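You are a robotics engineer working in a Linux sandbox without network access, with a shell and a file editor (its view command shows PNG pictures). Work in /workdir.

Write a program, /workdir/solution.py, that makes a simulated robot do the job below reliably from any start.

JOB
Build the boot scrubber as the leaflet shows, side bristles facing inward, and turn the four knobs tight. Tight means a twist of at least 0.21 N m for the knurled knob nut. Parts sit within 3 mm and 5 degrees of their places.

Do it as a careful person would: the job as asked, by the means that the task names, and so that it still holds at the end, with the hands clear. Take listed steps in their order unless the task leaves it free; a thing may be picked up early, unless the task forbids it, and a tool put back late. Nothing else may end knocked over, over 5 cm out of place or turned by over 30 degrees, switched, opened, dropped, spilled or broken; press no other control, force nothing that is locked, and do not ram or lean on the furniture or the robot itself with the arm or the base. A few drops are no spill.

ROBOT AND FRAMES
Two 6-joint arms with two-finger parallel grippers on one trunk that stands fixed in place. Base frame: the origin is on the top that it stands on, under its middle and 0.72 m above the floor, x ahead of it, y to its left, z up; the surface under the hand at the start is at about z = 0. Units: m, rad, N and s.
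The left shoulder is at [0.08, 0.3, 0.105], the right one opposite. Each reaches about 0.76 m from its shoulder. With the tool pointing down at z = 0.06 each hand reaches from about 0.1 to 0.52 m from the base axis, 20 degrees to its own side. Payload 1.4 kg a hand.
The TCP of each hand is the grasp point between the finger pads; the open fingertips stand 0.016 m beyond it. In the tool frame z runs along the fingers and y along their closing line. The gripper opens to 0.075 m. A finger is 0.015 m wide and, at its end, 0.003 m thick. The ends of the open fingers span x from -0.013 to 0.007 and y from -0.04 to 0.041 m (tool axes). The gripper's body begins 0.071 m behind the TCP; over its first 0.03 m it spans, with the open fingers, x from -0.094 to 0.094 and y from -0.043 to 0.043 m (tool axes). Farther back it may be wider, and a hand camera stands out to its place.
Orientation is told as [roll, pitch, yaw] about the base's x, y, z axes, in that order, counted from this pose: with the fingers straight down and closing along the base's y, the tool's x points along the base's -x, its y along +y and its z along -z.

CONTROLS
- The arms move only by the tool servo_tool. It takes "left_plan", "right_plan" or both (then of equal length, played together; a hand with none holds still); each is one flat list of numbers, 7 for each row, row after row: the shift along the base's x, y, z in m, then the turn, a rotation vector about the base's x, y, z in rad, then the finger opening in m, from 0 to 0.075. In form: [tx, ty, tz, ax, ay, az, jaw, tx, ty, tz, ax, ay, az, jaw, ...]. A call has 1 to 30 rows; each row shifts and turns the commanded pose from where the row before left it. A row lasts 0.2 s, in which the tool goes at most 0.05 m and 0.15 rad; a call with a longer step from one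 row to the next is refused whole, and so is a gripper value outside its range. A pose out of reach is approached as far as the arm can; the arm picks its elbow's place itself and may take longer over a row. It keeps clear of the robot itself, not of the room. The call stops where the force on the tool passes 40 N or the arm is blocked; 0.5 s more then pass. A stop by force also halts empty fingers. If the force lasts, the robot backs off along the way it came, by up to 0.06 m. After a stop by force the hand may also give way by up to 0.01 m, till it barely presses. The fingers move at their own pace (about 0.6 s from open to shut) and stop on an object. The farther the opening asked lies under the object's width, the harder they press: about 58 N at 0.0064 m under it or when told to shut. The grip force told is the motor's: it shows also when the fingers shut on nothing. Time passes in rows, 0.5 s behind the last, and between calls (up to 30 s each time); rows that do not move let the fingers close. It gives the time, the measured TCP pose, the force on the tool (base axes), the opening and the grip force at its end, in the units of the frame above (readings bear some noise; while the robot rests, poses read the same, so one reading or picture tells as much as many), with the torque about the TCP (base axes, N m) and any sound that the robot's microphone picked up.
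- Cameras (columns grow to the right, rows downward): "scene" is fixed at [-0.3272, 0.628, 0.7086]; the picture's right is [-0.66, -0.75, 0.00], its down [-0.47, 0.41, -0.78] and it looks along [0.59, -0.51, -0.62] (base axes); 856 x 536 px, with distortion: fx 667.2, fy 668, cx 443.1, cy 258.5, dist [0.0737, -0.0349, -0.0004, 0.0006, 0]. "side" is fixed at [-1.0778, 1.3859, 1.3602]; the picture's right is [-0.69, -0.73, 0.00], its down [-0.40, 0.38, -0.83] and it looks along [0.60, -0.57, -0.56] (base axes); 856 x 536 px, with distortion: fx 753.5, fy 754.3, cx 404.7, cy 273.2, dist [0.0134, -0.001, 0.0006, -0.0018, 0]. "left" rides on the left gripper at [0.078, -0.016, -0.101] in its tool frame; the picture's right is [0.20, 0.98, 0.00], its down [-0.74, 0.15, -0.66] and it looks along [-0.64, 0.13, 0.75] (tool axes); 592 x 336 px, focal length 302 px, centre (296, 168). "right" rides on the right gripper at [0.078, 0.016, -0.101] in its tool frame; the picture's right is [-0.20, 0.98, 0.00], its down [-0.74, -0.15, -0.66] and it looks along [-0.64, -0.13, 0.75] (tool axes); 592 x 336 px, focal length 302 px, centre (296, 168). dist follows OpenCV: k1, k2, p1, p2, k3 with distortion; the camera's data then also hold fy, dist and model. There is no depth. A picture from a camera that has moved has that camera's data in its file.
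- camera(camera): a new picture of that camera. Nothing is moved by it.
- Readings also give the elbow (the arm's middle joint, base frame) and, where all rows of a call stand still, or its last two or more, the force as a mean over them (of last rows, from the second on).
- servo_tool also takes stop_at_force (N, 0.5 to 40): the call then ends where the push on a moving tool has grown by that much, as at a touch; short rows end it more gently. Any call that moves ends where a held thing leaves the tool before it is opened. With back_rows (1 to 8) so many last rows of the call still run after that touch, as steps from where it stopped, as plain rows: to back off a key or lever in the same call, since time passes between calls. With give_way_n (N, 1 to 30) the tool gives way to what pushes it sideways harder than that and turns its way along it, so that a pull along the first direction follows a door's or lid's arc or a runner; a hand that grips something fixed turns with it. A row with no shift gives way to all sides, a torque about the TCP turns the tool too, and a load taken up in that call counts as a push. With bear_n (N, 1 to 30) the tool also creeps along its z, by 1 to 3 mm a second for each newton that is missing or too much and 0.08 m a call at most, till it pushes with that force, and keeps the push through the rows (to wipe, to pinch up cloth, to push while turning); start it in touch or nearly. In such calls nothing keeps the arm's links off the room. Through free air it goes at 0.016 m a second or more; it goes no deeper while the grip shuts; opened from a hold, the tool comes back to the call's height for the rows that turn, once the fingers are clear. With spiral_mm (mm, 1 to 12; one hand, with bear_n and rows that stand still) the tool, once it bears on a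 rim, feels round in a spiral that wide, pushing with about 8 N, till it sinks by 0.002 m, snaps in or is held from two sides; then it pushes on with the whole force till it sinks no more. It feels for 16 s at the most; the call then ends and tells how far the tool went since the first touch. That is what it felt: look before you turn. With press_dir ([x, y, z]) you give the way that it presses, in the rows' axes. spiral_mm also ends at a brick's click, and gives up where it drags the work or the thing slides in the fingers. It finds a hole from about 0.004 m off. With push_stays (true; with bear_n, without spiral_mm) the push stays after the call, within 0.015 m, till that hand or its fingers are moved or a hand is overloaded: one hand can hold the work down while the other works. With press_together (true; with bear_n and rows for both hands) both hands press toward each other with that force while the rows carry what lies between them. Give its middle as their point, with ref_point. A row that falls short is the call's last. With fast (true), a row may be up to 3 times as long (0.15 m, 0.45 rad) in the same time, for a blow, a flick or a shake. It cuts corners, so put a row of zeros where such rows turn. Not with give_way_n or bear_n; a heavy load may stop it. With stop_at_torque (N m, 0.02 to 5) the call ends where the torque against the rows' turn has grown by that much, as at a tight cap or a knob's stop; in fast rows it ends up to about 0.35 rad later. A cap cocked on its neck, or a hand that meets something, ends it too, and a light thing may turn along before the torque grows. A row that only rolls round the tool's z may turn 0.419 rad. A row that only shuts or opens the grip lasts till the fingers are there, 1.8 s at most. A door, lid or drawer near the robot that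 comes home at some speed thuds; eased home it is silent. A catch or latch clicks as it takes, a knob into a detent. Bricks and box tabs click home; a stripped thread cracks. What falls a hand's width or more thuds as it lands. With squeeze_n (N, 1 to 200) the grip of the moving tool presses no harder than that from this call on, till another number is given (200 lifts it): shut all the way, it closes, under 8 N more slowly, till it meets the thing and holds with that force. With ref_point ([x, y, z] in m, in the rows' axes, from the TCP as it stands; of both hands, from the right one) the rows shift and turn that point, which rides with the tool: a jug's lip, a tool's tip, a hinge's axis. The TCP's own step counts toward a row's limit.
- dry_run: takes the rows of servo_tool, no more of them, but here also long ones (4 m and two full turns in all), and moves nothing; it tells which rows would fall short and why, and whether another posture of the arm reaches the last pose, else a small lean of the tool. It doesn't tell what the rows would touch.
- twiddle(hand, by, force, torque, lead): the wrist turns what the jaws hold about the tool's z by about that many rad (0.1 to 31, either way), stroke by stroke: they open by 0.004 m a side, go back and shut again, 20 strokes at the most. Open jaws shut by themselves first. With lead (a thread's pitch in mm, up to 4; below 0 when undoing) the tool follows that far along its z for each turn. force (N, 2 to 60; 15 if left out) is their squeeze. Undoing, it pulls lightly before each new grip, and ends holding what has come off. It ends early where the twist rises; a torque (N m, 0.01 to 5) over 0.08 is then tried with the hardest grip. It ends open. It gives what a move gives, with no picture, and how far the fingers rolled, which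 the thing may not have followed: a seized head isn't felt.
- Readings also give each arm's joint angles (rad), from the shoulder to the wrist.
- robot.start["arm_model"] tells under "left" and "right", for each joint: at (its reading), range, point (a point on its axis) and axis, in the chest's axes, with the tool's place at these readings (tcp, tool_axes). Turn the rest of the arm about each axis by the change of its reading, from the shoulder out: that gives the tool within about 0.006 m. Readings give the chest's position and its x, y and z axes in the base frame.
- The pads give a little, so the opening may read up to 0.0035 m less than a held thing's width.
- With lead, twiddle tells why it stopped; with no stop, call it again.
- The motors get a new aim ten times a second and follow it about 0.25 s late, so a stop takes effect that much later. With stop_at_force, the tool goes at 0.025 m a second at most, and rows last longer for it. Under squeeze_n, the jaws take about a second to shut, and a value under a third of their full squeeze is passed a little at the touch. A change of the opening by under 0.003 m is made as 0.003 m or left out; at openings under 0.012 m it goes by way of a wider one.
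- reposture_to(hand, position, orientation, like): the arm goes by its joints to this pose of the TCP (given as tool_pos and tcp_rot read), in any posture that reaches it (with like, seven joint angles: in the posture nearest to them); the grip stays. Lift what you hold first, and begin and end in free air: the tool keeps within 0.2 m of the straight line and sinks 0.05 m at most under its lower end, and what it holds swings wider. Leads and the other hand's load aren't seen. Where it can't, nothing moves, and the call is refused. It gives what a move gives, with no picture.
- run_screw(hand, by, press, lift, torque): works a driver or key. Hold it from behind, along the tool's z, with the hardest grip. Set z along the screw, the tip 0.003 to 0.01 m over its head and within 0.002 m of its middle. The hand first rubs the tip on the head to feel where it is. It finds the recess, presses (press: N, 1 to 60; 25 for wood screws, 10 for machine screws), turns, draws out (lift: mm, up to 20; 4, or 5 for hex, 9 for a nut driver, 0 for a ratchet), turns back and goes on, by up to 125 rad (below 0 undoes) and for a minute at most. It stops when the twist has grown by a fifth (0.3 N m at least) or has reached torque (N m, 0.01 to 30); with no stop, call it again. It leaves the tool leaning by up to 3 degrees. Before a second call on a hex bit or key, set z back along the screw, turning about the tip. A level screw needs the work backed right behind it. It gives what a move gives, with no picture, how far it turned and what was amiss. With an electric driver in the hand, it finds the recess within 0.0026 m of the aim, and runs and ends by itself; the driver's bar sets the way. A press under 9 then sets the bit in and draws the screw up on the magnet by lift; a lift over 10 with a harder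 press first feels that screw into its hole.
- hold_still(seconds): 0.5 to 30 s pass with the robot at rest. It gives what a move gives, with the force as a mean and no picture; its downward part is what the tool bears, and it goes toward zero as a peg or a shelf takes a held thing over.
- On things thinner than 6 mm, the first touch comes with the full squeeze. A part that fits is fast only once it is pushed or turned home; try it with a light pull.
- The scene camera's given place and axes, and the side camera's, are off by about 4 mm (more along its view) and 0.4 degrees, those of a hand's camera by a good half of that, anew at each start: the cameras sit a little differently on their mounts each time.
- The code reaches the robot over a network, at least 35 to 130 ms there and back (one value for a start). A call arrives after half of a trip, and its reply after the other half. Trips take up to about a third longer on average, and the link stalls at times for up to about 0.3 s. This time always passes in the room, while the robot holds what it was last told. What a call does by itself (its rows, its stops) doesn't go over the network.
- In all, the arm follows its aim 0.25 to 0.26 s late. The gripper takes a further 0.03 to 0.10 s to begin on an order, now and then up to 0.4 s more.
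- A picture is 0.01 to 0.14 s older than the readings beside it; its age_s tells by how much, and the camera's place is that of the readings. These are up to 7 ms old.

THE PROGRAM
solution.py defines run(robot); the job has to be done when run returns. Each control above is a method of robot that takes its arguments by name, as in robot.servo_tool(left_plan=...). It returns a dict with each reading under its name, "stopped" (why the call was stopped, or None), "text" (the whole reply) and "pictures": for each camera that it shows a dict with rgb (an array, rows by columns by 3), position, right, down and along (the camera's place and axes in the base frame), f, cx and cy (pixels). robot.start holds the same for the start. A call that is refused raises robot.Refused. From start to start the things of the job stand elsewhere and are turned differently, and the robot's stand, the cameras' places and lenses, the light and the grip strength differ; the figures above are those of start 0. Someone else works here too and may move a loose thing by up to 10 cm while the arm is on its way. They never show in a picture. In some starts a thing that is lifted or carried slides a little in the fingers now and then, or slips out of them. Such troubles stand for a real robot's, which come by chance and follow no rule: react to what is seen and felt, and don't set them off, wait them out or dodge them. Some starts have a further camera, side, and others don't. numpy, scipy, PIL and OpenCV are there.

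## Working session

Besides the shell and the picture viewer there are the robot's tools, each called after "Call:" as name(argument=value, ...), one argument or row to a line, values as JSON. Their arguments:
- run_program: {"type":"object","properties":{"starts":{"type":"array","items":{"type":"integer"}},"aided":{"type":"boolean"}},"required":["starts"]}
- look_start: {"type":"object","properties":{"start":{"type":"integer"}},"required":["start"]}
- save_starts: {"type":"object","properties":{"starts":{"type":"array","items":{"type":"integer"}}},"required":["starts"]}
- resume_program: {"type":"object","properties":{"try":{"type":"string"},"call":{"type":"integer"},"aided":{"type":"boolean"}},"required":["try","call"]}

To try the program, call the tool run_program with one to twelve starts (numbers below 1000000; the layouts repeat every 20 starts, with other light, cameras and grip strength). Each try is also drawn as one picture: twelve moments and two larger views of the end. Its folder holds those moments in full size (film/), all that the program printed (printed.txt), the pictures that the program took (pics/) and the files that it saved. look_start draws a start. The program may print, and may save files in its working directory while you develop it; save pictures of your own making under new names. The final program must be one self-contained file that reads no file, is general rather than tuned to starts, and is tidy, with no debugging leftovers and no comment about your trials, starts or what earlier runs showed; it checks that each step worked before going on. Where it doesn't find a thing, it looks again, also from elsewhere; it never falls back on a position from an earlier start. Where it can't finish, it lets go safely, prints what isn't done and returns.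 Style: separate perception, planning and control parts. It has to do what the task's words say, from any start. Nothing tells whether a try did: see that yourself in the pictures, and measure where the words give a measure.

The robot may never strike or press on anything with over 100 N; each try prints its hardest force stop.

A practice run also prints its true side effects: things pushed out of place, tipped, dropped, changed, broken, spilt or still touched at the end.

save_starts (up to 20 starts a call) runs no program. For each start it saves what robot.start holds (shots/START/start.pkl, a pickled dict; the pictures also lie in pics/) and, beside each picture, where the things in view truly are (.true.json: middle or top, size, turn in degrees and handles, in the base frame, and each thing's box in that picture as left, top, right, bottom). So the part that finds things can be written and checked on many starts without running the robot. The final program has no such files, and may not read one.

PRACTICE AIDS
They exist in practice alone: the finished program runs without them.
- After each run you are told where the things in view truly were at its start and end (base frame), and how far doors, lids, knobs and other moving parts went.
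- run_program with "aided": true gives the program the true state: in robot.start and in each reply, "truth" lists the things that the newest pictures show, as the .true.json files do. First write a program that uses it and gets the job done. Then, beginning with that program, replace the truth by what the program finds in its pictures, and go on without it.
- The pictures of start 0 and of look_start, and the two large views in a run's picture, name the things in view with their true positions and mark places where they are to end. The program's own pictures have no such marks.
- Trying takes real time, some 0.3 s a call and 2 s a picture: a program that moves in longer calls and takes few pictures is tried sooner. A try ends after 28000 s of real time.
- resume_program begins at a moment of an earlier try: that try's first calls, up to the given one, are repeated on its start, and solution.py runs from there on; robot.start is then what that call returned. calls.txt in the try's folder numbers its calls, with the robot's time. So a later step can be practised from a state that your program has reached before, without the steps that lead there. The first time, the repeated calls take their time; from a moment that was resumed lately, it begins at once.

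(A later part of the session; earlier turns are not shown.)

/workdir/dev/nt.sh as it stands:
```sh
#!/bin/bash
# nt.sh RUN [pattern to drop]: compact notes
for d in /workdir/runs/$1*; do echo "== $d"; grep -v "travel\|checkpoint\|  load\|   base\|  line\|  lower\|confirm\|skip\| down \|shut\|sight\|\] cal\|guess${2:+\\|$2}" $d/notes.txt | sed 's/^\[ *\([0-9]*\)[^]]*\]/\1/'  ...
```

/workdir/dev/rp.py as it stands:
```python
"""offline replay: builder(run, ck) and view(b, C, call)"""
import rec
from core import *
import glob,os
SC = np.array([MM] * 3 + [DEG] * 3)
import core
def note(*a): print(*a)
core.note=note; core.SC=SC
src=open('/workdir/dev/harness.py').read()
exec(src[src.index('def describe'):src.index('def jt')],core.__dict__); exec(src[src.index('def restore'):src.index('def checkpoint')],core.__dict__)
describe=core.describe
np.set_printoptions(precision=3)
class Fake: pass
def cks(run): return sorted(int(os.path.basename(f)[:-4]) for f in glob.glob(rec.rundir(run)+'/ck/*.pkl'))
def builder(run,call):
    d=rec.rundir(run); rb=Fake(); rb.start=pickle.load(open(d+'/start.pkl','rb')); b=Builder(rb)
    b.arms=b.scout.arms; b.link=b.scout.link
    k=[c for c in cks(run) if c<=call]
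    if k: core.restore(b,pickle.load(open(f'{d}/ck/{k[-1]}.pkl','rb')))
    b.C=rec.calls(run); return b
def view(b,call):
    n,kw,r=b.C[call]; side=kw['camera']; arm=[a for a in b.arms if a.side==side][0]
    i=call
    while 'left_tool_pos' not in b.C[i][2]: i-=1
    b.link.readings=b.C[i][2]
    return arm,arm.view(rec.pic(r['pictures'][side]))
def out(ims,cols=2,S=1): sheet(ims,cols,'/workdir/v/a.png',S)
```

Call:
run_program(
  starts=[41,44,46,48,52,55,47,49,51,53,54,57],
)

```text
start 41: the program ran to its end; ended at 1829 s after 1046 calls; force stops 0; side effects: none; picture: runs/019_start41/film.png
truly, at the start (base frame, m): scrubber base middle [0.325, 0.058, 0.064], turned -90.0 degrees; red sole brush middle [0.28, 0.233, 0.029], turned -90.0 degrees; red sole brush middle [0.28, 0.301, 0.029], turned -90.0 degrees; red sole brush middle [0.28, 0.369, 0.029], turned -90.0 degrees; scraper bar middle [0.28, 0.434, 0.023], turned 0.0 degrees; scraper bar middle [0.28, 0.49, 0.023], turned 0.0 degrees; spacer sleeve middle [0.426, 0.47, 0.021], turned 81.0 degrees; spacer sleeve middle [0.475, 0.304, 0.021], turned 105.0 degrees; spacer sleeve middle [0.417, 0.325, 0.021], turned 88.0 degrees; spacer sleeve middle [0.462, 0.46, 0.021], turned 11.0 degrees; blue side brush middle [0.28, -0.124, 0.025], turned -90.0 degrees; blue side brush middle [0.28, -0.204, 0.025], turned 90.0 degrees; yellow side brush middle [0.28, -0.284, 0.025], turned -90.0 degrees; yellow side brush middle [0.317, -0.447, 0.021], turned -124.0 degrees; knurled knob nut middle [0.435, -0.15, 0.022], turned 15.0 degrees; knurled knob nut middle [0.445, -0.202, 0.022], turned -90.0 degrees
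truly, at the end (base frame, m): scrubber base middle [0.325, 0.058, 0.064], turned -90.0 degrees; red sole brush middle [0.325, 0.058, 0.03], turned -90.0 degrees; red sole brush middle [0.326, 0.108, 0.03], turned -90.0 degrees; red sole brush middle [0.325, 0.009, 0.03], turned -90.0 degrees; scraper bar middle [0.24, 0.058, 0.04], turned -90.0 degrees; scraper bar middle [0.41, 0.058, 0.04], turned -90.0 degrees; spacer sleeve middle [0.41, 0.158, 0.041], turned 51.0 degrees; spacer sleeve middle [0.41, -0.042, 0.042], turned 94.0 degrees; spacer sleeve middle [0.24, 0.158, 0.041], turned 13.0 degrees; spacer sleeve middle [0.24, -0.042, 0.042], turned -31.0 degrees; blue side brush middle [0.324, 0.144, 0.069], turned -90.0 degrees; blue side brush middle [0.324, -0.029, 0.07], turned 90.0 degrees; yellow side brush middle [0.324, -0.028, 0.102], turned 90.0 degrees; yellow side brush middle [0.325, 0.145, 0.101], turned -90.0 degrees; knurled knob nut middle [0.24, 0.158, 0.13], turned -126.0 degrees; knurled knob nut middle [0.41, -0.042, 0.131], turned 136.0 degrees
The boot scrubber is built, and its four knobs are tight.

start 44: the program ran to its end; ended at 2189 s after 1165 calls; force stops 0; side effects: none; picture: runs/019_start44/film.png
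truly, at the start (base frame, m): scrubber base middle [0.325, 0.058, 0.064], turned -90.0 degrees; red sole brush middle [0.28, 0.233, 0.029], turned -90.0 degrees; red sole brush middle [0.28, 0.301, 0.029], turned -90.0 degrees; red sole brush middle [0.28, 0.369, 0.029], turned -90.0 degrees; scraper bar middle [0.28, 0.434, 0.023], turned 0.0 degrees; scraper bar middle [0.189, 0.526, 0.022], turned 162.0 degrees; spacer sleeve middle [0.487, 0.302, 0.021], turned 155.0 degrees; spacer sleeve middle [0.338, 0.512, 0.021], turned 159.0 degrees; spacer sleeve middle [0.437, 0.471, 0.021], turned 135.0 degrees; spacer sleeve middle [0.511, 0.477, 0.009], turned -88.0 degrees; blue side brush middle [0.28, -0.124, 0.025], turned -90.0 degrees; blue side brush middle [0.28, -0.204, 0.025], turned 90.0 degrees; yellow side brush middle [0.28, -0.284, 0.025], turned -90.0 degrees; yellow side brush middle [0.212, -0.472, 0.016], turned -85.0 degrees; knurled knob nut middle [0.43, -0.152, 0.022], turned 166.0 degrees; knurled knob nut middle [0.445, -0.202, 0.022], turned -90.0 degrees
truly, at the end (base frame, m): scrubber base middle [0.325, 0.058, 0.064], turned -90.0 degrees; red sole brush middle [0.325, 0.109, 0.03], turned -90.0 degrees; red sole brush middle [0.324, 0.008, 0.03], turned -90.0 degrees; red sole brush middle [0.324, 0.058, 0.03], turned -90.0 degrees; scraper bar middle [0.24, 0.059, 0.04], turned -90.0 degrees; scraper bar middle [0.41, 0.058, 0.04], turned 90.0 degrees; spacer sleeve middle [0.239, -0.042, 0.042], turned -129.0 degrees; spacer sleeve middle [0.24, 0.158, 0.042], turned 69.0 degrees; spacer sleeve middle [0.41, 0.158, 0.042], turned 51.0 degrees; spacer sleeve middle [0.409, -0.043, 0.042], turned 26.0 degrees; blue side brush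 middle [0.325, 0.145, 0.07], turned -90.0 degrees; blue side brush middle [0.324, -0.028, 0.07], turned 90.0 degrees; yellow side brush middle [0.326, 0.144, 0.102], turned -90.0 degrees; yellow side brush middle [0.324, -0.028, 0.102], turned 90.0 degrees; knurled knob nut middle [0.41, 0.158, 0.131], turned 127.0 degrees; knurled knob nut middle [0.24, 0.158, 0.131], turned -75.0 degrees
the red sole brush isn't down on its seat; trying again
not where it was seen: red sole brush; trying again
not where it was seen: red sole brush; trying again
not where it was seen: red sole brush; trying again
The boot scrubber is built, and its four knobs are tight.

start 46: the program ran to its end; ended at 2617 s after 1358 calls; force stops 0; side effects: none; picture: runs/019_start46/film.png
truly, at the start (base frame, m): scrubber base middle [0.325, 0.058, 0.064], turned -90.0 degrees; red sole brush middle [0.28, 0.233, 0.029], turned -90.0 degrees; red sole brush middle [0.28, 0.301, 0.029], turned -90.0 degrees; red sole brush middle [0.28, 0.369, 0.029], turned -90.0 degrees; scraper bar middle [0.264, 0.42, 0.023], turned 3.0 degrees; scraper bar middle [0.415, 0.482, 0.023], turned 5.0 degrees; spacer sleeve middle [0.458, 0.244, 0.021], turned -45.0 degrees; spacer sleeve middle [0.479, 0.323, 0.021], turned -35.0 degrees; spacer sleeve middle [0.471, 0.426, 0.021], turned 179.0 degrees; spacer sleeve middle [0.224, 0.49, 0.021], turned -167.0 degrees; blue side brush middle [0.28, -0.124, 0.025], turned -90.0 degrees; blue side brush middle [0.28, -0.204, 0.025], turned 90.0 degrees; yellow side brush middle [0.28, -0.284, 0.025], turned -90.0 degrees; yellow side brush middle [0.247, -0.431, 0.019], turned -96.0 degrees; knurled knob nut middle [0.437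, -0.106, 0.022], turned 58.0 degrees; knurled knob nut middle [0.445, -0.202, 0.022], turned -90.0 degrees
truly, at the end (base frame, m): scrubber base middle [0.325, 0.058, 0.064], turned -90.0 degrees; red sole brush middle [0.325, 0.058, 0.03], turned -90.0 degrees; red sole brush middle [0.324, 0.108, 0.03], turned -90.0 degrees; red sole brush middle [0.325, 0.008, 0.03], turned -90.0 degrees; scraper bar middle [0.24, 0.059, 0.04], turned -90.0 degrees; scraper bar middle [0.409, 0.059, 0.04], turned -90.0 degrees; spacer sleeve middle [0.24, -0.042, 0.042], turned 25.0 degrees; spacer sleeve middle [0.41, 0.158, 0.042], turned 152.0 degrees; spacer sleeve middle [0.24, 0.158, 0.042], turned -22.0 degrees; blue side brush middle [0.325, 0.144, 0.07], turned -90.0 degrees; blue side brush middle [0.324, -0.028, 0.07], turned 90.0 degrees; yellow side brush middle [0.326, 0.143, 0.102], turned -90.0 degrees; yellow side brush middle [0.325, -0.027, 0.102], turned 90.0 degrees; knurled knob nut middle [0.376, -0.361, 0.025], turned -80.0 degrees; knurled knob nut middle [0.24, 0.158, 0.132], turned -41.0 degrees; knurled knob nut middle [0.24, -0.042, 0.132], turned 11.0 degrees
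the red sole brush isn't down on its seat; trying again
not where it was seen: red sole brush; trying again
not where it was seen: red sole brush; trying again
not where it was seen: red sole brush; trying again
not where it was seen: red sole brush; trying again
no way was found to take a blue side brush to its seat; trying again
the right arm was stopped: stopped in row 5 (right hand): the held thing left the tool; the commanded pose is now the measured one; trying again
the yellow side brush isn't down on its seat; trying again
the yellow side brush isn't down on its seat; trying again
the right arm was stopped: stopped in row 16 (right hand): the held thing left the tool; the commanded pose is now the measured one; trying again
not where it was seen: knob; trying again
the right arm has no free way
the right arm has no free way
Giving up: no further knob was found. Not done: 1 x knob to fit, 4 x knob to turn tight.

start 48: the program ran to its end; ended at 1974 s after 1149 calls; force stops 0; side effects: none; picture: runs/019_start48/film.png
truly, at the start (base frame, m): scrubber base middle [0.325, 0.058, 0.064], turned -90.0 degrees; red sole brush middle [0.28, 0.233, 0.029], turned -90.0 degrees; red sole brush middle [0.28, 0.301, 0.029], turned -90.0 degrees; red sole brush middle [0.28, 0.369, 0.029], turned -90.0 degrees; scraper bar middle [0.28, 0.434, 0.023], turned 0.0 degrees; scraper bar middle [0.181, 0.505, 0.023], turned 167.0 degrees; spacer sleeve middle [0.479, 0.445, 0.021], turned 49.0 degrees; spacer sleeve middle [0.489, 0.395, 0.021], turned 77.0 degrees; spacer sleeve middle [0.483, 0.316, 0.021], turned 1.0 degrees; spacer sleeve middle [0.517, 0.513, 0.009], turned 103.0 degrees; blue side brush middle [0.28, -0.124, 0.025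], turned -90.0 degrees; blue side brush middle [0.28, -0.204, 0.025], turned 90.0 degrees; yellow side brush middle [0.28, -0.284, 0.025], turned -90.0 degrees; yellow side brush middle [0.261, -0.433, 0.023], turned -29.0 degrees; knurled knob nut middle [0.445, -0.132, 0.022], turned -90.0 degrees; knurled knob nut middle [0.445, -0.202, 0.022], turned -90.0 degrees
truly, at the end (base frame, m): scrubber base middle [0.325, 0.058, 0.064], turned -90.0 degrees; red sole brush middle [0.325, 0.108, 0.03], turned -90.0 degrees; red sole brush middle [0.325, 0.008, 0.03], turned -90.0 degrees; red sole brush middle [0.325, 0.058, 0.03], turned -90.0 degrees; scraper bar middle [0.409, 0.057, 0.04], turned -90.0 degrees; scraper bar middle [0.239, 0.058, 0.04], turned 90.0 degrees; spacer sleeve middle [0.24, 0.158, 0.042], turned 19.0 degrees; spacer sleeve middle [0.41, 0.157, 0.042], turned 45.0 degrees; spacer sleeve middle [0.239, -0.042, 0.042], turned 82.0 degrees; spacer sleeve middle [0.409, -0.043, 0.041], turned -142.0 degrees; blue side brush middle [0.325, 0.144, 0.07], turned -91.0 degrees; blue side brush middle [0.324, -0.028, 0.07], turned 90.0 degrees; yellow side brush middle [0.326, 0.144, 0.102], turned -90.0 degrees; yellow side brush middle [0.325, -0.027, 0.101], turned 90.0 degrees; knurled knob nut middle [0.24, 0.158, 0.131], turned -75.0 degrees; knurled knob nut middle [0.24, -0.042, 0.131], turned -59.0 degrees
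not where it was seen: blue side brush; trying again
the knob doesn't go on; trying again
The boot scrubber is built, and its four knobs are tight.

start 52: the program ran to its end; ended at 1728 s after 944 calls; force stops 0; side effects: none; picture: runs/019_start52/film.png
truly, at the start (base frame, m): scrubber base middle [0.325, 0.058, 0.064], turned -90.0 degrees; red sole brush middle [0.279, 0.232, 0.029], turned -90.0 degrees; red sole brush middle [0.279, 0.3, 0.029], turned -90.0 degrees; red sole brush middle [0.28, 0.368, 0.029], turned -90.0 degrees; scraper bar middle [0.28, 0.433, 0.023], turned 0.0 degrees; scraper bar middle [0.246, 0.525, 0.021], turned 176.0 degrees; spacer sleeve middle [0.483, 0.416, 0.021], turned 66.0 degrees; spacer sleeve middle [0.483, 0.312, 0.021], turned 60.0 degrees; spacer sleeve middle [0.459, 0.244, 0.021], turned -130.0 degrees; spacer sleeve middle [0.433, 0.468, 0.021], turned 41.0 degrees; blue side brush middle [0.277, -0.125, 0.025], turned -90.0 degrees; blue side brush middle [0.276, -0.205, 0.025], turned 90.0 degrees; yellow side brush middle [0.276, -0.285, 0.025], turned -90.0 degrees; yellow side brush middle [0.235, -0.421, 0.023], turned -55.0 degrees; knurled knob nut middle [0.45, -0.158, 0.022], turned -90.0 degrees; knurled knob nut middle [0.441, -0.204, 0.022], turned -90.0 degrees
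truly, at the end (base frame, m): scrubber base middle [0.325, 0.058, 0.064], turned -90.0 degrees; red sole brush middle [0.324, 0.108, 0.03], turned -90.0 degrees; red sole brush middle [0.325, 0.058, 0.03], turned -90.0 degrees; red sole brush middle [0.324, 0.008, 0.03], turned -90.0 degrees; scraper bar middle [0.239, 0.059, 0.04], turned -90.0 degrees; scraper bar middle [0.41, 0.059, 0.04], turned 90.0 degrees; spacer sleeve middle [0.41, 0.158, 0.042], turned 32.0 degrees; spacer sleeve middle [0.239, -0.042, 0.042], turned 114.0 degrees; spacer sleeve middle [0.41, -0.041, 0.042], turned 171.0 degrees; spacer sleeve middle [0.24, 0.158, 0.042], turned -19.0 degrees; blue side brush middle [0.324, 0.144, 0.07], turned -90.0 degrees; blue side brush middle [0.324, -0.028, 0.07], turned 90.0 degrees; yellow side brush middle [0.325, 0.145, 0.102], turned -90.0 degrees; yellow side brush middle [0.325, -0.028, 0.102], turned 90.0 degrees; knurled knob nut middle [0.41, 0.158, 0.131], turned -71.0 degrees; knurled knob nut middle [0.24, 0.158, 0.13], turned 134.0 degrees
The boot scrubber is built, and its four knobs are tight.

start 55: the program ran to its end; ended at 1913 s after 1109 calls; force stops 0; side effects: none; picture: runs/019_start55/film.png
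truly, at the start (base frame, m): scrubber base middle [0.325, 0.058, 0.064], turned -90.0 degrees; red sole brush middle [0.268, 0.228, 0.029], turned -89.0 degrees; red sole brush middle [0.268, 0.296, 0.029], turned -89.0 degrees; red sole brush middle [0.267, 0.364, 0.029], turned -89.0 degrees; scraper bar middle [0.266, 0.429, 0.023], turned 1.0 degrees; scraper bar middle [0.217, 0.548, 0.007], turned 2.0 degrees; spacer sleeve middle [0.425, 0.26, 0.021], turned 160.0 degrees; spacer sleeve middle [0.505, 0.462, 0.009], turned -90.0 degrees; spacer sleeve middle [0.413, 0.333, 0.021], turned -94.0 degrees; spacer sleeve middle [0.435, 0.51, 0.021], turned -169.0 degrees; blue side brush middle [0.272, -0.129, 0.025], turned -89.0 degrees; blue side brush middle [0.273, -0.209, 0.025], turned 91.0 degrees; yellow side brush middle [0.274, -0.289, 0.025], turned -89.0 degrees; yellow side brush middle [0.216, -0.454, 0.019], turned -77.0 degrees; knurled knob nut middle [0.434, -0.109, 0.022], turned 10.0 degrees; knurled knob nut middle [0.438, -0.205, 0.022], turned -89.0 degrees
truly, at the end (base frame, m): scrubber base middle [0.325, 0.058, 0.064], turned -90.0 degrees; red sole brush middle [0.325, 0.109, 0.03], turned -90.0 degrees; red sole brush middle [0.324, 0.059, 0.03], turned -90.0 degrees; red sole brush middle [0.324, 0.008, 0.03], turned -90.0 degrees; scraper bar middle [0.24, 0.059, 0.04], turned -90.0 degrees; scraper bar middle [0.41, 0.059, 0.04], turned -90.0 degrees; spacer sleeve middle [0.41, 0.159, 0.042], turned 146.0 degrees; spacer sleeve middle [0.41, -0.042, 0.042], turned -22.0 degrees; spacer sleeve middle [0.24, 0.158, 0.042], turned -109.0 degrees; spacer sleeve middle [0.24, -0.042, 0.041], turned 161.0 degrees; blue side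 brush middle [0.325, 0.144, 0.07], turned -90.0 degrees; blue side brush middle [0.325, -0.028, 0.07], turned 90.0 degrees; yellow side brush middle [0.325, 0.145, 0.102], turned -90.0 degrees; yellow side brush middle [0.325, -0.028, 0.102], turned 90.0 degrees; knurled knob nut middle [0.41, 0.158, 0.131], turned 78.0 degrees; knurled knob nut middle [0.24, 0.158, 0.131], turned 0.0 degrees
not where it was seen: yellow side brush; trying again
not where it was seen: knob; trying again
The boot scrubber is built, and its four knobs are tight.

start 47: the program ran to its end; ended at 2024 s after 1178 calls; force stops 0; side effects: none; picture: runs/019_start47/film.png
truly, at the start (base frame, m): scrubber base middle [0.325, 0.058, 0.064], turned -90.0 degrees; red sole brush middle [0.263, 0.229, 0.029], turned -90.0 degrees; red sole brush middle [0.263, 0.297, 0.029], turned -90.0 degrees; red sole brush middle [0.263, 0.365, 0.029], turned -90.0 degrees; scraper bar middle [0.263, 0.43, 0.023], turned 0.0 degrees; scraper bar middle [0.263, 0.486, 0.023], turned 0.0 degrees; spacer sleeve middle [0.456, 0.301, 0.021], turned 104.0 degrees; spacer sleeve middle [0.456, 0.383, 0.021], turned 69.0 degrees; spacer sleeve middle [0.426, 0.535, 0.009], turned -2.0 degrees; spacer sleeve middle [0.393, 0.362, 0.021], turned -79.0 degrees; blue side brush middle [0.263, -0.128, 0.025], turned -90.0 degrees; blue side brush middle [0.263, -0.208, 0.025], turned 90.0 degrees; yellow side brush middle [0.262, -0.288, 0.025], turned -90.0 degrees; yellow side brush middle [0.262, -0.368, 0.025], turned 90.0 degrees; knurled knob nut middle [0.428, -0.136, 0.022], turned -90.0 degrees; knurled knob nut middle [0.428, -0.206, 0.022], turned -90.0 degrees
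truly, at the end (base frame, m): scrubber base middle [0.325, 0.058, 0.064], turned -90.0 degrees; red sole brush middle [0.325, 0.108, 0.03], turned -90.0 degrees; red sole brush middle [0.324, 0.009, 0.03], turned -90.0 degrees; red sole brush middle [0.326, 0.059, 0.03], turned -90.0 degrees; scraper bar middle [0.24, 0.058, 0.04], turned -91.0 degrees; scraper bar middle [0.41, 0.058, 0.04], turned -90.0 degrees; spacer sleeve middle [0.41, 0.158, 0.042], turned 104.0 degrees; spacer sleeve middle [0.24, -0.042, 0.042], turned 126.0 degrees; spacer sleeve middle [0.41, -0.042, 0.042], turned 172.0 degrees; spacer sleeve middle [0.241, 0.158, 0.042], turned -109.0 degrees; blue side brush middle [0.325, 0.144, 0.07], turned -90.0 degrees; blue side brush middle [0.324, -0.028, 0.07], turned 90.0 degrees; yellow side brush middle [0.326, 0.144, 0.102], turned -90.0 degrees; yellow side brush middle [0.325, -0.027, 0.102], turned 90.0 degrees; knurled knob nut middle [0.24, -0.042, 0.131], turned -59.0 degrees; knurled knob nut middle [0.41, 0.158, 0.131], turned -46.0 degrees
the left arm was stopped: stopped in row 12 (left hand): the held thing left the tool; the commanded pose is now the measured one
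the red sole brush isn't down on its seat; trying again
the red sole brush isn't down on its seat; trying again
the right arm was stopped: stopped in row 5 (right hand): the held thing left the tool; the commanded pose is now the measured one; trying again
The boot scrubber is built, and its four knobs are tight.

start 49: the program ran to its end; ended at 1805 s after 995 calls; force stops 0; side effects: none; picture: runs/019_start49/film.png
truly, at the start (base frame, m): scrubber base middle [0.325, 0.058, 0.064], turned -90.0 degrees; red sole brush middle [0.28, 0.233, 0.029], turned -90.0 degrees; red sole brush middle [0.28, 0.301, 0.029], turned -90.0 degrees; red sole brush middle [0.235, 0.367, 0.029], turned 85.0 degrees; scraper bar middle [0.28, 0.434, 0.023], turned 0.0 degrees; scraper bar middle [0.261, 0.524, 0.022], turned -27.0 degrees; spacer sleeve middle [0.484, 0.41, 0.021], turned 11.0 degrees; spacer sleeve middle [0.43, 0.253, 0.021], turned -134.0 degrees; spacer sleeve middle [0.487, 0.467, 0.021], turned -59.0 degrees; spacer sleeve middle [0.38, 0.371, 0.021], turned -128.0 degrees; blue side brush middle [0.28, -0.124, 0.025], turned -90.0 degrees; blue side brush middle [0.28, -0.204, 0.025], turned 90.0 degrees; yellow side brush middle [0.28, -0.284, 0.025], turned -90.0 degrees; yellow side brush middle [0.289, -0.443, 0.022], turned -155.0 degrees; knurled knob nut middle [0.445, -0.132, 0.022], turned -90.0 degrees; knurled knob nut middle [0.445, -0.202, 0.022], turned -90.0 degrees
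truly, at the end (base frame, m): scrubber base middle [0.325, 0.058, 0.064], turned -90.0 degrees; red sole brush middle [0.325, 0.008, 0.03], turned -90.0 degrees; red sole brush middle [0.324, 0.058, 0.03], turned -90.0 degrees; red sole brush middle [0.324, 0.108, 0.03], turned 90.0 degrees; scraper bar middle [0.24, 0.058, 0.04], turned -90.0 degrees; scraper bar middle [0.41, 0.059, 0.04], turned -89.0 degrees; spacer sleeve middle [0.41, 0.158, 0.041], turned -135.0 degrees; spacer sleeve middle [0.241, -0.042, 0.042], turned 2.0 degrees; blue side brush middle [0.324, 0.144, 0.07], turned -90.0 degrees; blue side brush middle [0.324, -0.028, 0.07], turned 90.0 degrees; yellow side brush middle [0.324, 0.145, 0.102], turned -90.0 degrees; yellow side brush middle [0.325, -0.028, 0.102], turned 90.0 degrees; knurled knob nut middle [0.41, 0.158, 0.13], turned -73.0 degrees; knurled knob nut middle [0.24, 0.158, 0.131], turned -113.0 degrees; knurled knob nut middle [0.24, -0.042, 0.131], turned -178.0 degrees; knurled knob nut middle [0.41, -0.042, 0.131], turned 89.0 degrees
The boot scrubber is built, and its four knobs are tight.

start 51: the program ran to its end; ended at 2071 s after 1186 calls; force stops 0; side effects: none; picture: runs/019_start51/film.png
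truly, at the start (base frame, m): scrubber base middle [0.325, 0.058, 0.064], turned -90.0 degrees; red sole brush middle [0.28, 0.233, 0.029], turned -90.0 degrees; red sole brush middle [0.28, 0.301, 0.029], turned -90.0 degrees; red sole brush middle [0.28, 0.369, 0.029], turned -90.0 degrees; scraper bar middle [0.28, 0.434, 0.023], turned 0.0 degrees; scraper bar middle [0.28, 0.49, 0.023], turned 0.0 degrees; spacer sleeve middle [0.441, 0.324, 0.021], turned -124.0 degrees; spacer sleeve middle [0.486, 0.395, 0.021], turned 33.0 degrees; spacer sleeve middle [0.44, 0.466, 0.021], turned 74.0 degrees; spacer sleeve middle [0.478, 0.504, 0.021], turned 31.0 degrees; blue side brush middle [0.28, -0.124, 0.025], turned -90.0 degrees; blue side brush middle [0.28, -0.204, 0.025], turned 90.0 degrees; yellow side brush middle [0.28, -0.284, 0.025], turned -90.0 degrees; yellow side brush middle [0.258, -0.398, 0.025], turned 110.0 degrees; knurled knob nut middle [0.445, -0.132, 0.022], turned -90.0 degrees; knurled knob nut middle [0.445, -0.202, 0.022], turned -90.0 degrees
truly, at the end (base frame, m): scrubber base middle [0.325, 0.058, 0.064], turned -90.0 degrees; red sole brush middle [0.325, 0.059, 0.03], turned -90.0 degrees; red sole brush middle [0.324, 0.009, 0.03], turned -90.0 degrees; red sole brush middle [0.324, 0.108, 0.03], turned -90.0 degrees; scraper bar middle [0.239, 0.059, 0.04], turned -90.0 degrees; scraper bar middle [0.41, 0.059, 0.04], turned -90.0 degrees; spacer sleeve middle [0.24, 0.159, 0.042], turned -169.0 degrees; spacer sleeve middle [0.24, -0.042, 0.042], turned 4.0 degrees; spacer sleeve middle [0.41, 0.159, 0.042], turned -16.0 degrees; spacer sleeve middle [0.41, -0.042, 0.042], turned -56.0 degrees; blue side brush middle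 [0.324, 0.144, 0.07], turned -90.0 degrees; blue side brush middle [0.325, -0.028, 0.07], turned 90.0 degrees; yellow side brush middle [0.326, 0.145, 0.102], turned -90.0 degrees; yellow side brush middle [0.325, -0.029, 0.102], turned 90.0 degrees; knurled knob nut middle [0.41, 0.158, 0.13], turned -14.0 degrees; knurled knob nut middle [0.41, -0.042, 0.131], turned 28.0 degrees
the red sole brush isn't down on its seat; trying again
not where it was seen: red sole brush; trying again
the red sole brush isn't down on its seat; trying again
no way was found to take a blue side brush to its seat; trying again
the left arm was stopped: out of reach; trying again
The boot scrubber is built, and its four knobs are tight.

start 53: the program ran to its end; ended at 2121 s after 1187 calls; force stops 0; side effects: none; picture: runs/019_start53/film.png
truly, at the start (base frame, m): scrubber base middle [0.325, 0.058, 0.064], turned -90.0 degrees; red sole brush middle [0.28, 0.233, 0.029], turned -90.0 degrees; red sole brush middle [0.28, 0.301, 0.029], turned -90.0 degrees; red sole brush middle [0.28, 0.369, 0.029], turned -90.0 degrees; scraper bar middle [0.28, 0.434, 0.023], turned 0.0 degrees; scraper bar middle [0.193, 0.511, 0.023], turned 6.0 degrees; spacer sleeve middle [0.511, 0.381, 0.009], turned 90.0 degrees; spacer sleeve middle [0.42, 0.254, 0.021], turned 111.0 degrees; spacer sleeve middle [0.423, 0.35, 0.021], turned 106.0 degrees; spacer sleeve middle [0.381, 0.476, 0.021], turned 78.0 degrees; blue side brush middle [0.28, -0.124, 0.025], turned -90.0 degrees; blue side brush middle [0.28, -0.204, 0.025], turned 90.0 degrees; yellow side brush middle [0.28, -0.284, 0.025], turned -90.0 degrees; yellow side brush middle [0.255, -0.398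, 0.025], turned 61.0 degrees; knurled knob nut middle [0.421, -0.141, 0.022], turned -5.0 degrees; knurled knob nut middle [0.445, -0.202, 0.022], turned -90.0 degrees
truly, at the end (base frame, m): scrubber base middle [0.325, 0.058, 0.064], turned -90.0 degrees; red sole brush middle [0.325, 0.008, 0.03], turned -90.0 degrees; red sole brush middle [0.326, 0.107, 0.03], turned -90.0 degrees; red sole brush middle [0.324, 0.057, 0.03], turned -90.0 degrees; scraper bar middle [0.239, 0.059, 0.04], turned -90.0 degrees; scraper bar middle [0.41, 0.057, 0.04], turned -90.0 degrees; spacer sleeve middle [0.41, -0.043, 0.042], turned -11.0 degrees; spacer sleeve middle [0.24, 0.158, 0.042], turned 28.0 degrees; spacer sleeve middle [0.24, -0.042, 0.042], turned -177.0 degrees; spacer sleeve middle [0.41, 0.158, 0.042], turned 29.0 degrees; blue side brush middle [0.325, 0.144, 0.07], turned -90.0 degrees; blue side brush middle [0.325, -0.028, 0.07], turned 90.0 degrees; yellow side brush middle [0.326, 0.144, 0.102], turned -90.0 degrees; yellow side brush middle [0.325, -0.029, 0.102], turned 90.0 degrees; knurled knob nut middle [0.41, -0.042, 0.131], turned 94.0 degrees; knurled knob nut middle [0.24, 0.158, 0.131], turned 122.0 degrees
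the left arm was stopped: stopped in row 5 (left hand): the held thing left the tool; the commanded pose is now the measured one; trying again
no way was found to take a blue side brush to its seat; trying again
the left arm was stopped: stopped in row 4 (left hand): the held thing left the tool; the commanded pose is now the measured one; trying again
The boot scrubber is built, and its four knobs are tight.

start 54: the program ran to its end; ended at 2023 s after 1092 calls; force stops 0; side effects: none; picture: runs/019_start54/film.png
truly, at the start (base frame, m): scrubber base middle [0.325, 0.058, 0.064], turned -90.0 degrees; red sole brush middle [0.265, 0.23, 0.029], turned -90.0 degrees; red sole brush middle [0.265, 0.298, 0.029], turned -90.0 degrees; red sole brush middle [0.266, 0.366, 0.029], turned -90.0 degrees; scraper bar middle [0.266, 0.431, 0.023], turned 0.0 degrees; scraper bar middle [0.267, 0.487, 0.023], turned 0.0 degrees; spacer sleeve middle [0.43, 0.239, 0.021], turned -90.0 degrees; spacer sleeve middle [0.431, 0.41, 0.021], turned 89.0 degrees; spacer sleeve middle [0.421, 0.285, 0.021], turned 103.0 degrees; spacer sleeve middle [0.473, 0.47, 0.021], turned -109.0 degrees; blue side brush middle [0.262, -0.127, 0.025], turned -90.0 degrees; blue side brush middle [0.261, -0.207, 0.025], turned 90.0 degrees; yellow side brush middle [0.26, -0.287, 0.025], turned -90.0 degrees; yellow side brush middle [0.26, -0.367, 0.025], turned 90.0 degrees; knurled knob nut middle [0.432, -0.121, 0.022], turned 85.0 degrees; knurled knob nut middle [0.435, -0.19, 0.022], turned 0.0 degrees
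truly, at the end (base frame, m): scrubber base middle [0.325, 0.058, 0.064], turned -90.0 degrees; red sole brush middle [0.325, 0.108, 0.03], turned -90.0 degrees; red sole brush middle [0.324, 0.008, 0.03], turned -90.0 degrees; red sole brush middle [0.325, 0.058, 0.03], turned -90.0 degrees; scraper bar middle [0.411, 0.059, 0.04], turned -90.0 degrees; scraper bar middle [0.24, 0.059, 0.04], turned -90.0 degrees; spacer sleeve middle [0.41, 0.158, 0.042], turned -91.0 degrees; spacer sleeve middle [0.24, -0.042, 0.041], turned 150.0 degrees; spacer sleeve middle [0.24, 0.158, 0.042], turned 103.0 degrees; spacer sleeve middle [0.41, -0.042, 0.042], turned 177.0 degrees; blue side brush middle [0.326, 0.144, 0.07], turned -90.0 degrees; blue side brush middle [0.325, -0.028, 0.07], turned 90.0 degrees; yellow side brush middle [0.325, -0.029, 0.101], turned 90.0 degrees; yellow side brush middle [0.324, 0.145, 0.102], turned -90.0 degrees; knurled knob nut middle [0.24, 0.158, 0.131], turned 41.0 degrees; knurled knob nut middle [0.41, -0.042, 0.131], turned 61.0 degrees
the yellow side brush can't be brought anywhere as it is held; trying again
The boot scrubber is built, and its four knobs are tight.

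start 57: the program ran to its end; ended at 695 s after 387 calls; force stops 0; side effects: none; picture: runs/019_start57/film.png
truly, at the start (base frame, m): scrubber base middle [0.325, 0.058, 0.064], turned -90.0 degrees; red sole brush middle [0.28, 0.233, 0.029], turned -90.0 degrees; red sole brush middle [0.28, 0.301, 0.029], turned -90.0 degrees; red sole brush middle [0.374, 0.37, 0.029], turned 90.0 degrees; scraper bar middle [0.203, 0.416, 0.023], turned -180.0 degrees; scraper bar middle [0.271, 0.517, 0.023], turned -146.0 degrees; spacer sleeve middle [0.504, 0.321, 0.009], turned 88.0 degrees; spacer sleeve middle [0.471, 0.471, 0.021], turned -73.0 degrees; spacer sleeve middle [0.422, 0.477, 0.021], turned -23.0 degrees; spacer sleeve middle [0.441, 0.241, 0.021], turned -54.0 degrees; blue side brush middle [0.28, -0.124, 0.025], turned -90.0 degrees; blue side brush middle [0.28, -0.204, 0.025], turned 90.0 degrees; yellow side brush middle [0.28, -0.284, 0.025], turned -90.0 degrees; yellow side brush middle [0.366, -0.438, 0.019], turned -103.0 degrees; knurled knob nut middle [0.438, -0.139, 0.022], turned -105.0 degrees; knurled knob nut middle [0.445, -0.202, 0.022], turned -90.0 degrees
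truly, at the end (base frame, m): scrubber base middle [0.325, 0.058, 0.064], turned -90.0 degrees; red sole brush middle [0.325, 0.107, 0.03], turned -90.0 degrees; red sole brush middle [0.325, 0.008, 0.03], turned -90.0 degrees; red sole brush middle [0.324, 0.058, 0.03], turned 90.0 degrees; scraper bar middle [0.41, 0.057, 0.04], turned 90.0 degrees; scraper bar middle [0.239, 0.059, 0.04], turned 90.0 degrees; spacer sleeve middle [0.558, 0.294, 0.009], turned 86.0 degrees; spacer sleeve middle [0.41, 0.158, 0.042], turned -105.0 degrees; spacer sleeve middle [0.24, 0.158, 0.042], turned -98.0 degrees; spacer sleeve middle [0.24, -0.043, 0.042], turned -69.0 degrees; blue side brush middle [0.28, -0.124, 0.025], turned -90.0 degrees; blue side brush middle [0.28, -0.204, 0.025], turned 90.0 degrees; yellow side brush middle [0.28, -0.284, 0.025], turned -90.0 degrees; yellow side brush middle [0.366, -0.438, 0.019], turned -103.0 degrees; knurled knob nut middle [0.438, -0.139, 0.022], turned -105.0 degrees; knurled knob nut middle [0.445, -0.202, 0.022], turned -90.0 degrees
not where it was seen: sleeve; trying again
no way was found to take a sleeve to its seat; trying again
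no way was found to take a sleeve to its seat; trying again
no way was found to take a sleeve to its seat; trying again
Giving up: no way was found to take a sleeve to its seat. Not done: 1 x sleeve to fit, 2 x blue side brush to fit, 2 x yellow side brush to fit, 4 x knob to fit, 4 x knob to turn tight.
```

```bash
cd /workdir; grep -h -i -c crack runs/019_*/notes.txt | tr '\n' ' '; echo; W=170 bash dev/nt.sh 019_start57 | grep -v VERIFY | tail -22; grep -E "confirm|travel" runs/019_start57/notes.txt | tail -22 | cut -c1-150 | head -12
```

```text
0 0 0 0 0 0 0 0 0 0 0 0 
194 PICK left sleeve [423.6 475.2 22.7] yaw 0 tilt 0 grasp 6 cost 0.9 0.3
202 TO True [240.6 154.8 40. ] 0.8
211 peck sleeve [0. 0.] seen [8.5] at [-0. -0.7] tool z 139.7
212 JAM sleeve 71 (0, 0)
220 PICK left sleeve [472.6 469.1 23.2] yaw -0 tilt 0 grasp 2 cost 1.1 0.3
228 TO True [410.6 154.3 40. ] 0.7
242 peck sleeve [0. 0.] seen [8.7] at [ 0.3 -0.1] tool z 139.3
249 PICK left sleeve [442.4 236.7 22.2] yaw -0 tilt 0 grasp 6 cost 1.1 0.3
257 TO True [240. -45.2 40. ] 0.8
264 peck sleeve [0. 0.] seen [9.5] at [ 0.2 -0.7] tool z 140.2
269 rise left 4.0000000000000036
272 PICK left sleeve [506.5 316.4 10.5] yaw 0 tilt 90 grasp 19 cost 7.6 1.2
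274 SETBACK not where it was seen: sleeve
282 find 0.36 sleeve [559.8 291.8 10.7] yaw -42 tilt 89
282 SETBACK no way was found to take a sleeve to its seat
315 find 0.32 sleeve [560.3 289.8 8.6] yaw -35 tilt 88
315 SETBACK no way was found to take a sleeve to its seat
350 find 0.31 sleeve [559.7 289.1 9.9] yaw 29 tilt 88
350 SETBACK no way was found to take a sleeve to its seat
386 find 0.31 sleeve [559.7 289.9 10.1] yaw 28 tilt 89
386 FAILURE no way was found to take a sleeve to its seat
387 END
[ 344  596.8  108] travel left [211.9  43.8 179.1] 39
[ 346  602.7  108] travel left [296.6  99.5 218.1] 6
[ 348  604.7  108] travel left [341.7 353.4 143.3] 15
[ 350  607.5  116] travel left [331.3 187.1 159.5] 10
[ 352  617.5  117] travel left [433.  345.5 135.7] 11
[ 354  620.3  117] travel left [414.  278.6 160.1] 6
[ 356  621.9  117] travel left [306.3 405.4 152.3] 10
[ 358  623.9  117] travel left [406.  467.6 208.8] 7
[ 360  625.6  117] travel left [ 25.4 539.  160.2] 20
[ 362  629.6  117] travel left [296.6  99.5 218.1] 35
[ 364  634.9  117] travel left [ 80.1  53.9 135.2] 10
[ 366  637.3  117] travel left [507.  431.1 208.1] 24
```

```bash
cd /workdir; W=150 bash dev/nt.sh 019_start46 | grep -E "PICK|TO |SETBACK|find|FAIL|DROP|TEXT" | tail -n +17 | cut -c1-140
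```

```text
76 find 0.22 knob [ 441.9 -199.3 21.5] yaw -1 tilt 4
76 PICK left red sole brush [274.7 303. 31.8] yaw 0 tilt 0 grasp 2 cost 0.1 0.1
84 TO True [319.9 110.6 10. ] 0.1
96 PICK left red sole brush [274.8 371.1 31.3] yaw 0 tilt 0 grasp 3 cost 0.5 0.2
104 TO True [320.4 10.6 10. ] 0.3
118 PICK left red sole brush [274.6 235.3 30.9] yaw 1 tilt 8 grasp 2 cost 1.0 0.3
126 TO True [320.1 60.6 10. ] 0.7
147 PICK left red sole brush [321.1 60.8 32.7] yaw 0 tilt 10 grasp 3 cost 6.1 4.8
149 SETBACK not where it was seen: red sole brush
197 find 0.29 red sole brush [307.7 -3.8 69.1] yaw 1 tilt 3
197 PICK left red sole brush [307.7 -3.8 69.1] yaw 1 tilt 3 grasp 10 cost 1.1 0.2
199 SETBACK not where it was seen: red sole brush
249 find 0.19 red sole brush [315.4 75.4 68. ] yaw -0 tilt 93
249 PICK left red sole brush [315.4 75.4 68. ] yaw -0 tilt 90 grasp 21 cost 7.6 1.1
251 SETBACK not where it was seen: red sole brush
299 find 0.19 red sole brush [337.3 -10.9 69.5] yaw 177 tilt 173
299 PICK left red sole brush [337.3 -10.9 69.5] yaw 177 tilt 173 grasp 29 cost 14.7 1.3
301 SETBACK not where it was seen: red sole brush
351 find 0.17 red sole brush [320. 61. 44.6] yaw 1 tilt 8
351 PICK left red sole brush [320. 61. 44.6] yaw 1 tilt 8 grasp 9 cost 3.4 2.5
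359 TO True [320.1 60.6 10. ] 0.9
375 PICK left scraper bar [258. 422.8 25.3] yaw 3 tilt 0 grasp 3 cost 1.1 0.0
383 TO True [235.1 60.2 46. ] 1.1
418 PICK left scraper bar [409. 484. 28.2] yaw 5 tilt 0 grasp 4 cost 1.7 0.1
426 TO True [405.1 61. 46. ] 1.8
449 PICK left sleeve [218.5 492.5 23.7] yaw -0 tilt 0 grasp 2 cost 0.6 0.1
457 TO True [234.7 160.2 40. ] 0.5
475 PICK left sleeve [464.9 429.9 24.1] yaw 0 tilt 0 grasp 2 cost 1.0 0.3
483 TO True [404.7 161. 40. ] 0.7
497 PICK left sleeve [474.6 323.3 19.4] yaw 0 tilt 0 grasp 2 cost 1.2 0.5
505 TO True [235.6 -39.8 40. ] 0.7
520 PICK left sleeve [452.7 246.3 23.3] yaw 0 tilt 0 grasp 7 cost 2.5 0.5
528 TO True [405.6 -39. 40. ] 1.9
544 PICK left blue side brush [ 275.8 -121.8 25.7] yaw -180 tilt 0 grasp 38 cost 0.5 0.3
552 TO True [319.7 160.6 54.5] 0.2
567 SETBACK no way was found to take a blue side brush to its seat
602 find 0.52 blue side brush [ 276.4 -202.2 25.2] yaw 0 tilt 1
602 PICK right blue side brush [ 276.4 -202.2 25.2] yaw 0 tilt 0 grasp 18 cost 0.8 0.6
610 TO True [320.6 -39.4 54.5] 0.2
611 TEXT ['stopped in row 5 (right hand): the held thing left the tool; the commanded pose is now the measured one']
611 SETBACK the right arm was stopped: stopped in row 5 (right hand): the held thing left the tool; the commanded pose is now the measured o
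629 find 0.49 blue side brush [ 278.5 -163. 25. ] yaw 1 tilt 3
630 PICK right blue side brush [ 278.5 -163. 25. ] yaw 1 tilt 0 grasp 11 cost 0.4 0.2
638 TO True [320.6 -39.4 54.5] 0.3
653 PICK right yellow side brush [ 277.2 -281.9 26.4] yaw -180 tilt 0 grasp 37 cost 3.6 0.0
661 TO False [ 285.2 -148.9 9. ] 3.6
671 PICK left yellow side brush [ 281.3 -160.5 25.8] yaw 158 tilt 0 grasp 39 cost 0.6 0.4
679 TO True [319.7 160.6 86.5] 0.2
693 PICK right yellow side brush [ 244.8 -428.6 22.9] yaw 174 tilt 10 grasp 36 cost 4.6 1.1
701 TO False [ 292. -202. 9.] 3.4
709 PICK right yellow side brush [ 282.2 -201.8 25.6] yaw 90 tilt 0 grasp 18 cost 0.3 0.1
717 TO True [320.6 -39.4 86.5] 0.3
747 PICK right yellow side brush [321. -24.4 109. ] yaw 0 tilt 3 grasp 11 cost 1.1 0.3
755 TO True [320.6 -39.4 86.5] 0.3
785 PICK right yellow side brush [320.9 -24.9 108.2] yaw 0 tilt 3 grasp 17 cost 1.7 0.2
793 TO True [320.6 -39.4 86.5] 0.5
807 PICK right knob [ 413.2 -255.6 21.6] yaw -9 tilt 0 grasp 6 cost 0.2 0.1
815 TO True [235.6 -39.8 128.4] 0.1
890 PICK right knob [ 434.6 -414.8 12.9] yaw 4 tilt 0 grasp 6 cost 0.8 0.2
899 TO True [405.6 -39. 128.4] 0.6
1012 PICK right knob [ 441.9 -199.3 21.5] yaw -1 tilt 0 grasp 8 cost 2.5 0.7
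1020 TO True [234.7 160.2 128.4] 1.8
1173 PICK right knob [ 433.2 -102.6 21.9] yaw 28 tilt 0 grasp 3 cost 4.4 0.7
1181 TO False [120. 0. 0.] 3.8
1182 TEXT ['heard: thud', 'stopped in row 16 (right hand): the held thing left the tool; the commanded pose is now the measured one']
1182 SETBACK the right arm was stopped: stopped in row 16 (right hand): the held thing left the tool; the commanded pose is now the measured
1266 find 0.18 knob [ -96.1 -174.2 64.3] yaw -0 tilt 5
1267 PICK right knob [ -96.1 -174.2 64.3] yaw -0 tilt 0 grasp 4 cost 3.7 0.0
1270 SETBACK not where it was seen: knob
1357 FAILURE no further knob was found
```

```bash
cd /workdir/dev; sed -n '/^\[1181/,$p' ../runs/019_start46/notes.txt | cut -c1-140 | awk '{printf "%s | ", $0; if (NR%2==0) print ""}' | sed 's/  */ /g' | head -70; cat t32.py
```

```text
[1181 2180.8 388] load knob 2.0 0.86 43 [ 0.5 -0.4 -1. 0. 0. 0. ] | [1181 2180.8 388] TO False [120. 0. 0.] 3.8 | 
[1181 2180.8 388] travel right [119.6 1.6 68.8] 36 | [1182 2185.7 388] TEXT ['heard: thud', 'stopped in row 16 (right hand): the held thing left the tool; the commanded pose is now the measure | 
[1182 2185.7 388] SETBACK the right arm was stopped: stopped in row 16 (right hand): the held thing left the tool; the commanded pose is no | [1183 2186.6 389] travel right [219.9 45.2 194.4] 6 | 
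[1185 2189.1 389] base 0.82 413 [-0.2 1.1 0.5 0.1 0. 0.1] 1.2 | [1185 2189.1 389] checkpoint 1185 | 
[1185 2189.1 389] travel right [ 278.7 -120.5 130. ] 15 | [1187 2192.5 389] travel right [ 226.6 -109.4 127.6] 12 | 
[1189 2195.1 389] travel right [ 312.5 -107.5 163.1] 12 | [1191 2197.7 391] travel right [ 283.4 -403.4 267.6] 14 | 
[1192 2202.5 391] travel left [233.6 6.1 179. ] 20 | [1194 2205.8 391] travel left [296.3 99.2 218.1] 8 | 
[1196 2207.9 391] travel left [296.3 99.2 218.1] 3 | [1198 2208.9 392] travel left [296.3 99.2 218.1] 3 | 
[1200 2210.8 392] travel left [341.4 353.1 143.3] 14 | [1202 2213.4 392] travel left [286.5 469. 121.2] 8 | 
[1204 2215.2 392] travel left [ 25.1 538.7 160.2] 18 | [1206 2219.1 392] travel left [458.5 376.3 182.8] 25 | 
[1208 2223.1 392] travel left [211.6 43.5 179.1] 16 | [1210 2226.5 392] travel left [ 79.8 53.6 135.2] 9 | 
[1212 2228.7 392] travel left [384.1 460.1 214.1] 28 | [1214 2233.4 402] travel left [278.5 407.4 266.8] 20 | 
[1215 2246.7 402] travel right [ 317.1 -196.9 145.3] 16 | [1217 2249.8 402] travel right [ 423.2 -258.4 151.8] 7 | 
[1219 2251.6 402] travel right [ 226.6 -109.4 127.6] 10 | [1221 2254.0 402] travel right [ 306.7 -320.9 171.9] 13 | 
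[1223 2256.5 402] travel right [ 329.7 -137.9 228.2] 9 | [1225 2258.9 402] travel right [ 289.8 -339.7 147. ] 36 | 
[1228 2267.1 402] travel right [ 360.6 -383.9 145. ] 7 | [1230 2268.7 402] travel right [ 103.9 -109.3 97.8] 33 | 
[1232 2275.5 414] travel right [ 363.7 -158.4 145.4] 19 | [1234 2289.8 414] travel right [ 306.7 -320.9 171.9] 8 | 
[1236 2292.1 414] travel right [ 488.3 -278.9 180.9] 9 | [1238 2294.4 414] travel right [135.2 -94. 139.2] 17 | 
[1240 2298.7 414] travel right [ 388.8 -434.5 192.4] 33 | [1242 2303.9 414] travel right [ 289.8 -339.7 147. ] 12 | 
[1244 2306.5 414] travel right [ 320.4 -113.7 207.4] 10 | [1246 2309.1 416] travel right [ -32.5 -159.6 93.1] 26 | 
[1248 2315.2 425] travel right [ 283.4 -403.4 267.6] 39 | [1250 2332.2 425] travel left [413.7 278.3 160.1] 21 | 
[1252 2336.3 425] travel left [306. 405.1 152.3] 9 | [1254 2338.3 425] travel left [ 26.4 463.8 100.8] 18 | 
[1256 2341.3 425] travel left [ 30.3 576.1 172.9] 9 | [1258 2343.7 425] travel left [296.3 99.2 218.1] 34 | 
[1260 2348.6 426] travel left [405.7 467.3 208.8] 17 | [1262 2351.8 426] travel left [211.6 43.5 179.1] 22 | 
[1264 2355.8 426] travel left [ 79.8 53.6 135.2] 9 | [1266 2358.0 437] find 0.18 knob [ -96.1 -174.2 64.3] yaw -0 tilt 5 | 
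[1266 2358.0 442] travel left [278.5 407.4 266.8] 22 | [1267 2377.8 442] PICK right knob [ -96.1 -174.2 64.3] yaw -0 tilt 0 grasp 4 cost 3.7 0.0 | 
[1267 2377.8 444] travel right [ -96.1 -174.2 140. ] 44 | [1270 2388.4 445] confirm knob 0.12 0.09 5 [-2.2 -0.1 1. ] [ 0. -0. 0.] | 
[1270 2388.4 445] SETBACK not where it was seen: knob | [1270 2388.4 447] travel right [338.7 28.3 268.5] None | 
[1270 2388.4 449] travel right [388.1 17.4 231.7] None | [1270 2388.4 452] travel right [ 283.4 -403.4 267.6] 43 | 
[1272 2404.5 452] travel left [389.2 97.2 236.8] 21 | [1274 2408.0 452] base 0.77 481 [-1.2 -0.6 -0.4 0.1 0.1 -0.2] 1.8 | 
[1274 2408.0 452] checkpoint 1274 | [1274 2408.0 452] travel left [303. 539.5 112. ] 17 | 
[1276 2412.2 452] travel left [ -8. 459.9 104.1] 18 | [1278 2415.2 453] travel left [547.5 401.8 242.6] 23 | 
[1280 2420.1 456] travel left [278.5 407.4 266.8] 22 | [1281 2427.2 459] travel right [ -32.5 -159.6 93.1] 39 | 
[1284 2438.2 459] travel right [ -39.6 -155.5 114.3] 5 | [1286 2439.9 459] travel right [ -70.2 -141.6 158.5] 6 | 
[1288 2441.8 463] skip 0.0 knob [553.3 673.5 14.5] yaw -119 tilt 64 | [1288 2441.8 466] travel right [ 226.6 -109.4 127.6] 42 | 
[1291 2459.4 466] travel right [ 444.9 -298.9 152.7] 12 | [1293 2462.2 466] travel right [ 302.2 -318.8 123.9] 10 | 
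[1295 2464.5 466] travel right [135.2 -94. 139.2] 19 | [1297 2468.2 466] travel right [ 488.3 -278.9 180.9] 17 | 
[1299 2472.3 467] travel right [ 306.7 -320.9 171.9] 9 | [1301 2474.6 467] travel right [ 329.7 -137.9 228.2] 9 | 
[1303 2477.0 467] travel right [ 191.2 -347.3 95.8] 13 | [1305 2479.8 475] travel right [ 283.4 -403.4 267.6] 13 | 
[1306 2490.3 475] travel left [324.1 366.5 135.8] 19 | [1308 2494.4 475] travel left [413.7 278.3 160.1] 7 | 
[1310 2496.2 475] travel left [286.5 469. 121.2] 11 | [1312 2498.6 475] travel left [ 25.1 538.7 160.2] 18 | 
[1314 2502.4 475] travel left [296.3 99.2 218.1] 35 | [1316 2507.7 475] travel left [487.6 464.8 134.7] 16 | 
[1318 2511.3 475] travel left [ 79.8 53.6 135.2] 27 | [1320 2516.6 475] travel left [211.6 43.5 179.1] 8 | 
[1322 2518.7 487] travel left [384.1 460.1 214.1] 22 | [1324 2533.2 487] travel left [212.2 475.9 153.6] 8 | 
[1326 2535.4 487] travel left [413.7 278.3 160.1] 12 | [1328 2538.3 487] travel left [ 26.4 463.8 100.8] 24 | 
[1330 2542.1 487] travel left [306. 405.1 152.3] 18 | [1332 2545.1 487] travel left [296.3 99.2 218.1] 17 | 
[1334 2548.0 487] travel left [ 54.8 83.8 138.1] 12 | [1336 2551.2 487] travel left [458.5 376.3 182.8] 25 | 
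[1338 2556.1 500] travel left [278.5 407.4 266.8] 21 | [1339 2572.1 500] travel right [ 317.1 -196.9 145.3] 16 | 
[1341 2575.1 500] travel right [ 289.8 -339.7 147. ] 35 | [1344 2583.3 500] travel right [ 360.6 -383.9 145. ] 7 | 
[1346 2584.9 500] travel right [ 226.6 -109.4 127.6] 44 | [1349 2592.9 500] travel right [ 83. -55.2 207.3] 12 | 
[1351 2596.4 501] travel right [ 488.3 -278.9 180.9] 19 | [1353 2600.5 501] travel right [ 382.9 -141.2 160. ] 6 | 
[1355 2602.7 501] travel right [ 306.7 -320.9 171.9] 10 | [1357 2605.3 509] FAILURE no further knob was found | 
[1357 2605.3 510] travel right [ 283.4 -403.4 267.6] 17 | [1358 2617.0 510] END | 
from rp import *
def seen(run,pt,lo,hi):
    b=builder(run,hi); res=[]
    for i in range(lo,hi):
        n,kw,r=b.C[i]
        if n=='camera' and kw['camera']!='scene':
            arm,v=view(b,i)
            if v.shows(np.array([pt]))[0]: res.append((i,v))
    return b,res
if __name__=='__main__':
    ims=[]
    for run,pt,lo,hi in (('018_start32',(0.246,0.525,0.021),40,226),('018_start35',(0.217,0.548,0.007),40,288)):
        b,res=seen(run,pt,lo,hi); print(run,[i for i,_ in res])
        for i,v in res[:4]:
            im=overlay(v,[],1,txt=f'{run} {i}'); p=v.project(np.array(pt)); cv2.circle(im,tuple(p.astype(int)),3,(0,0,255),-1); ims.append(im)
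    out(ims,2)
```

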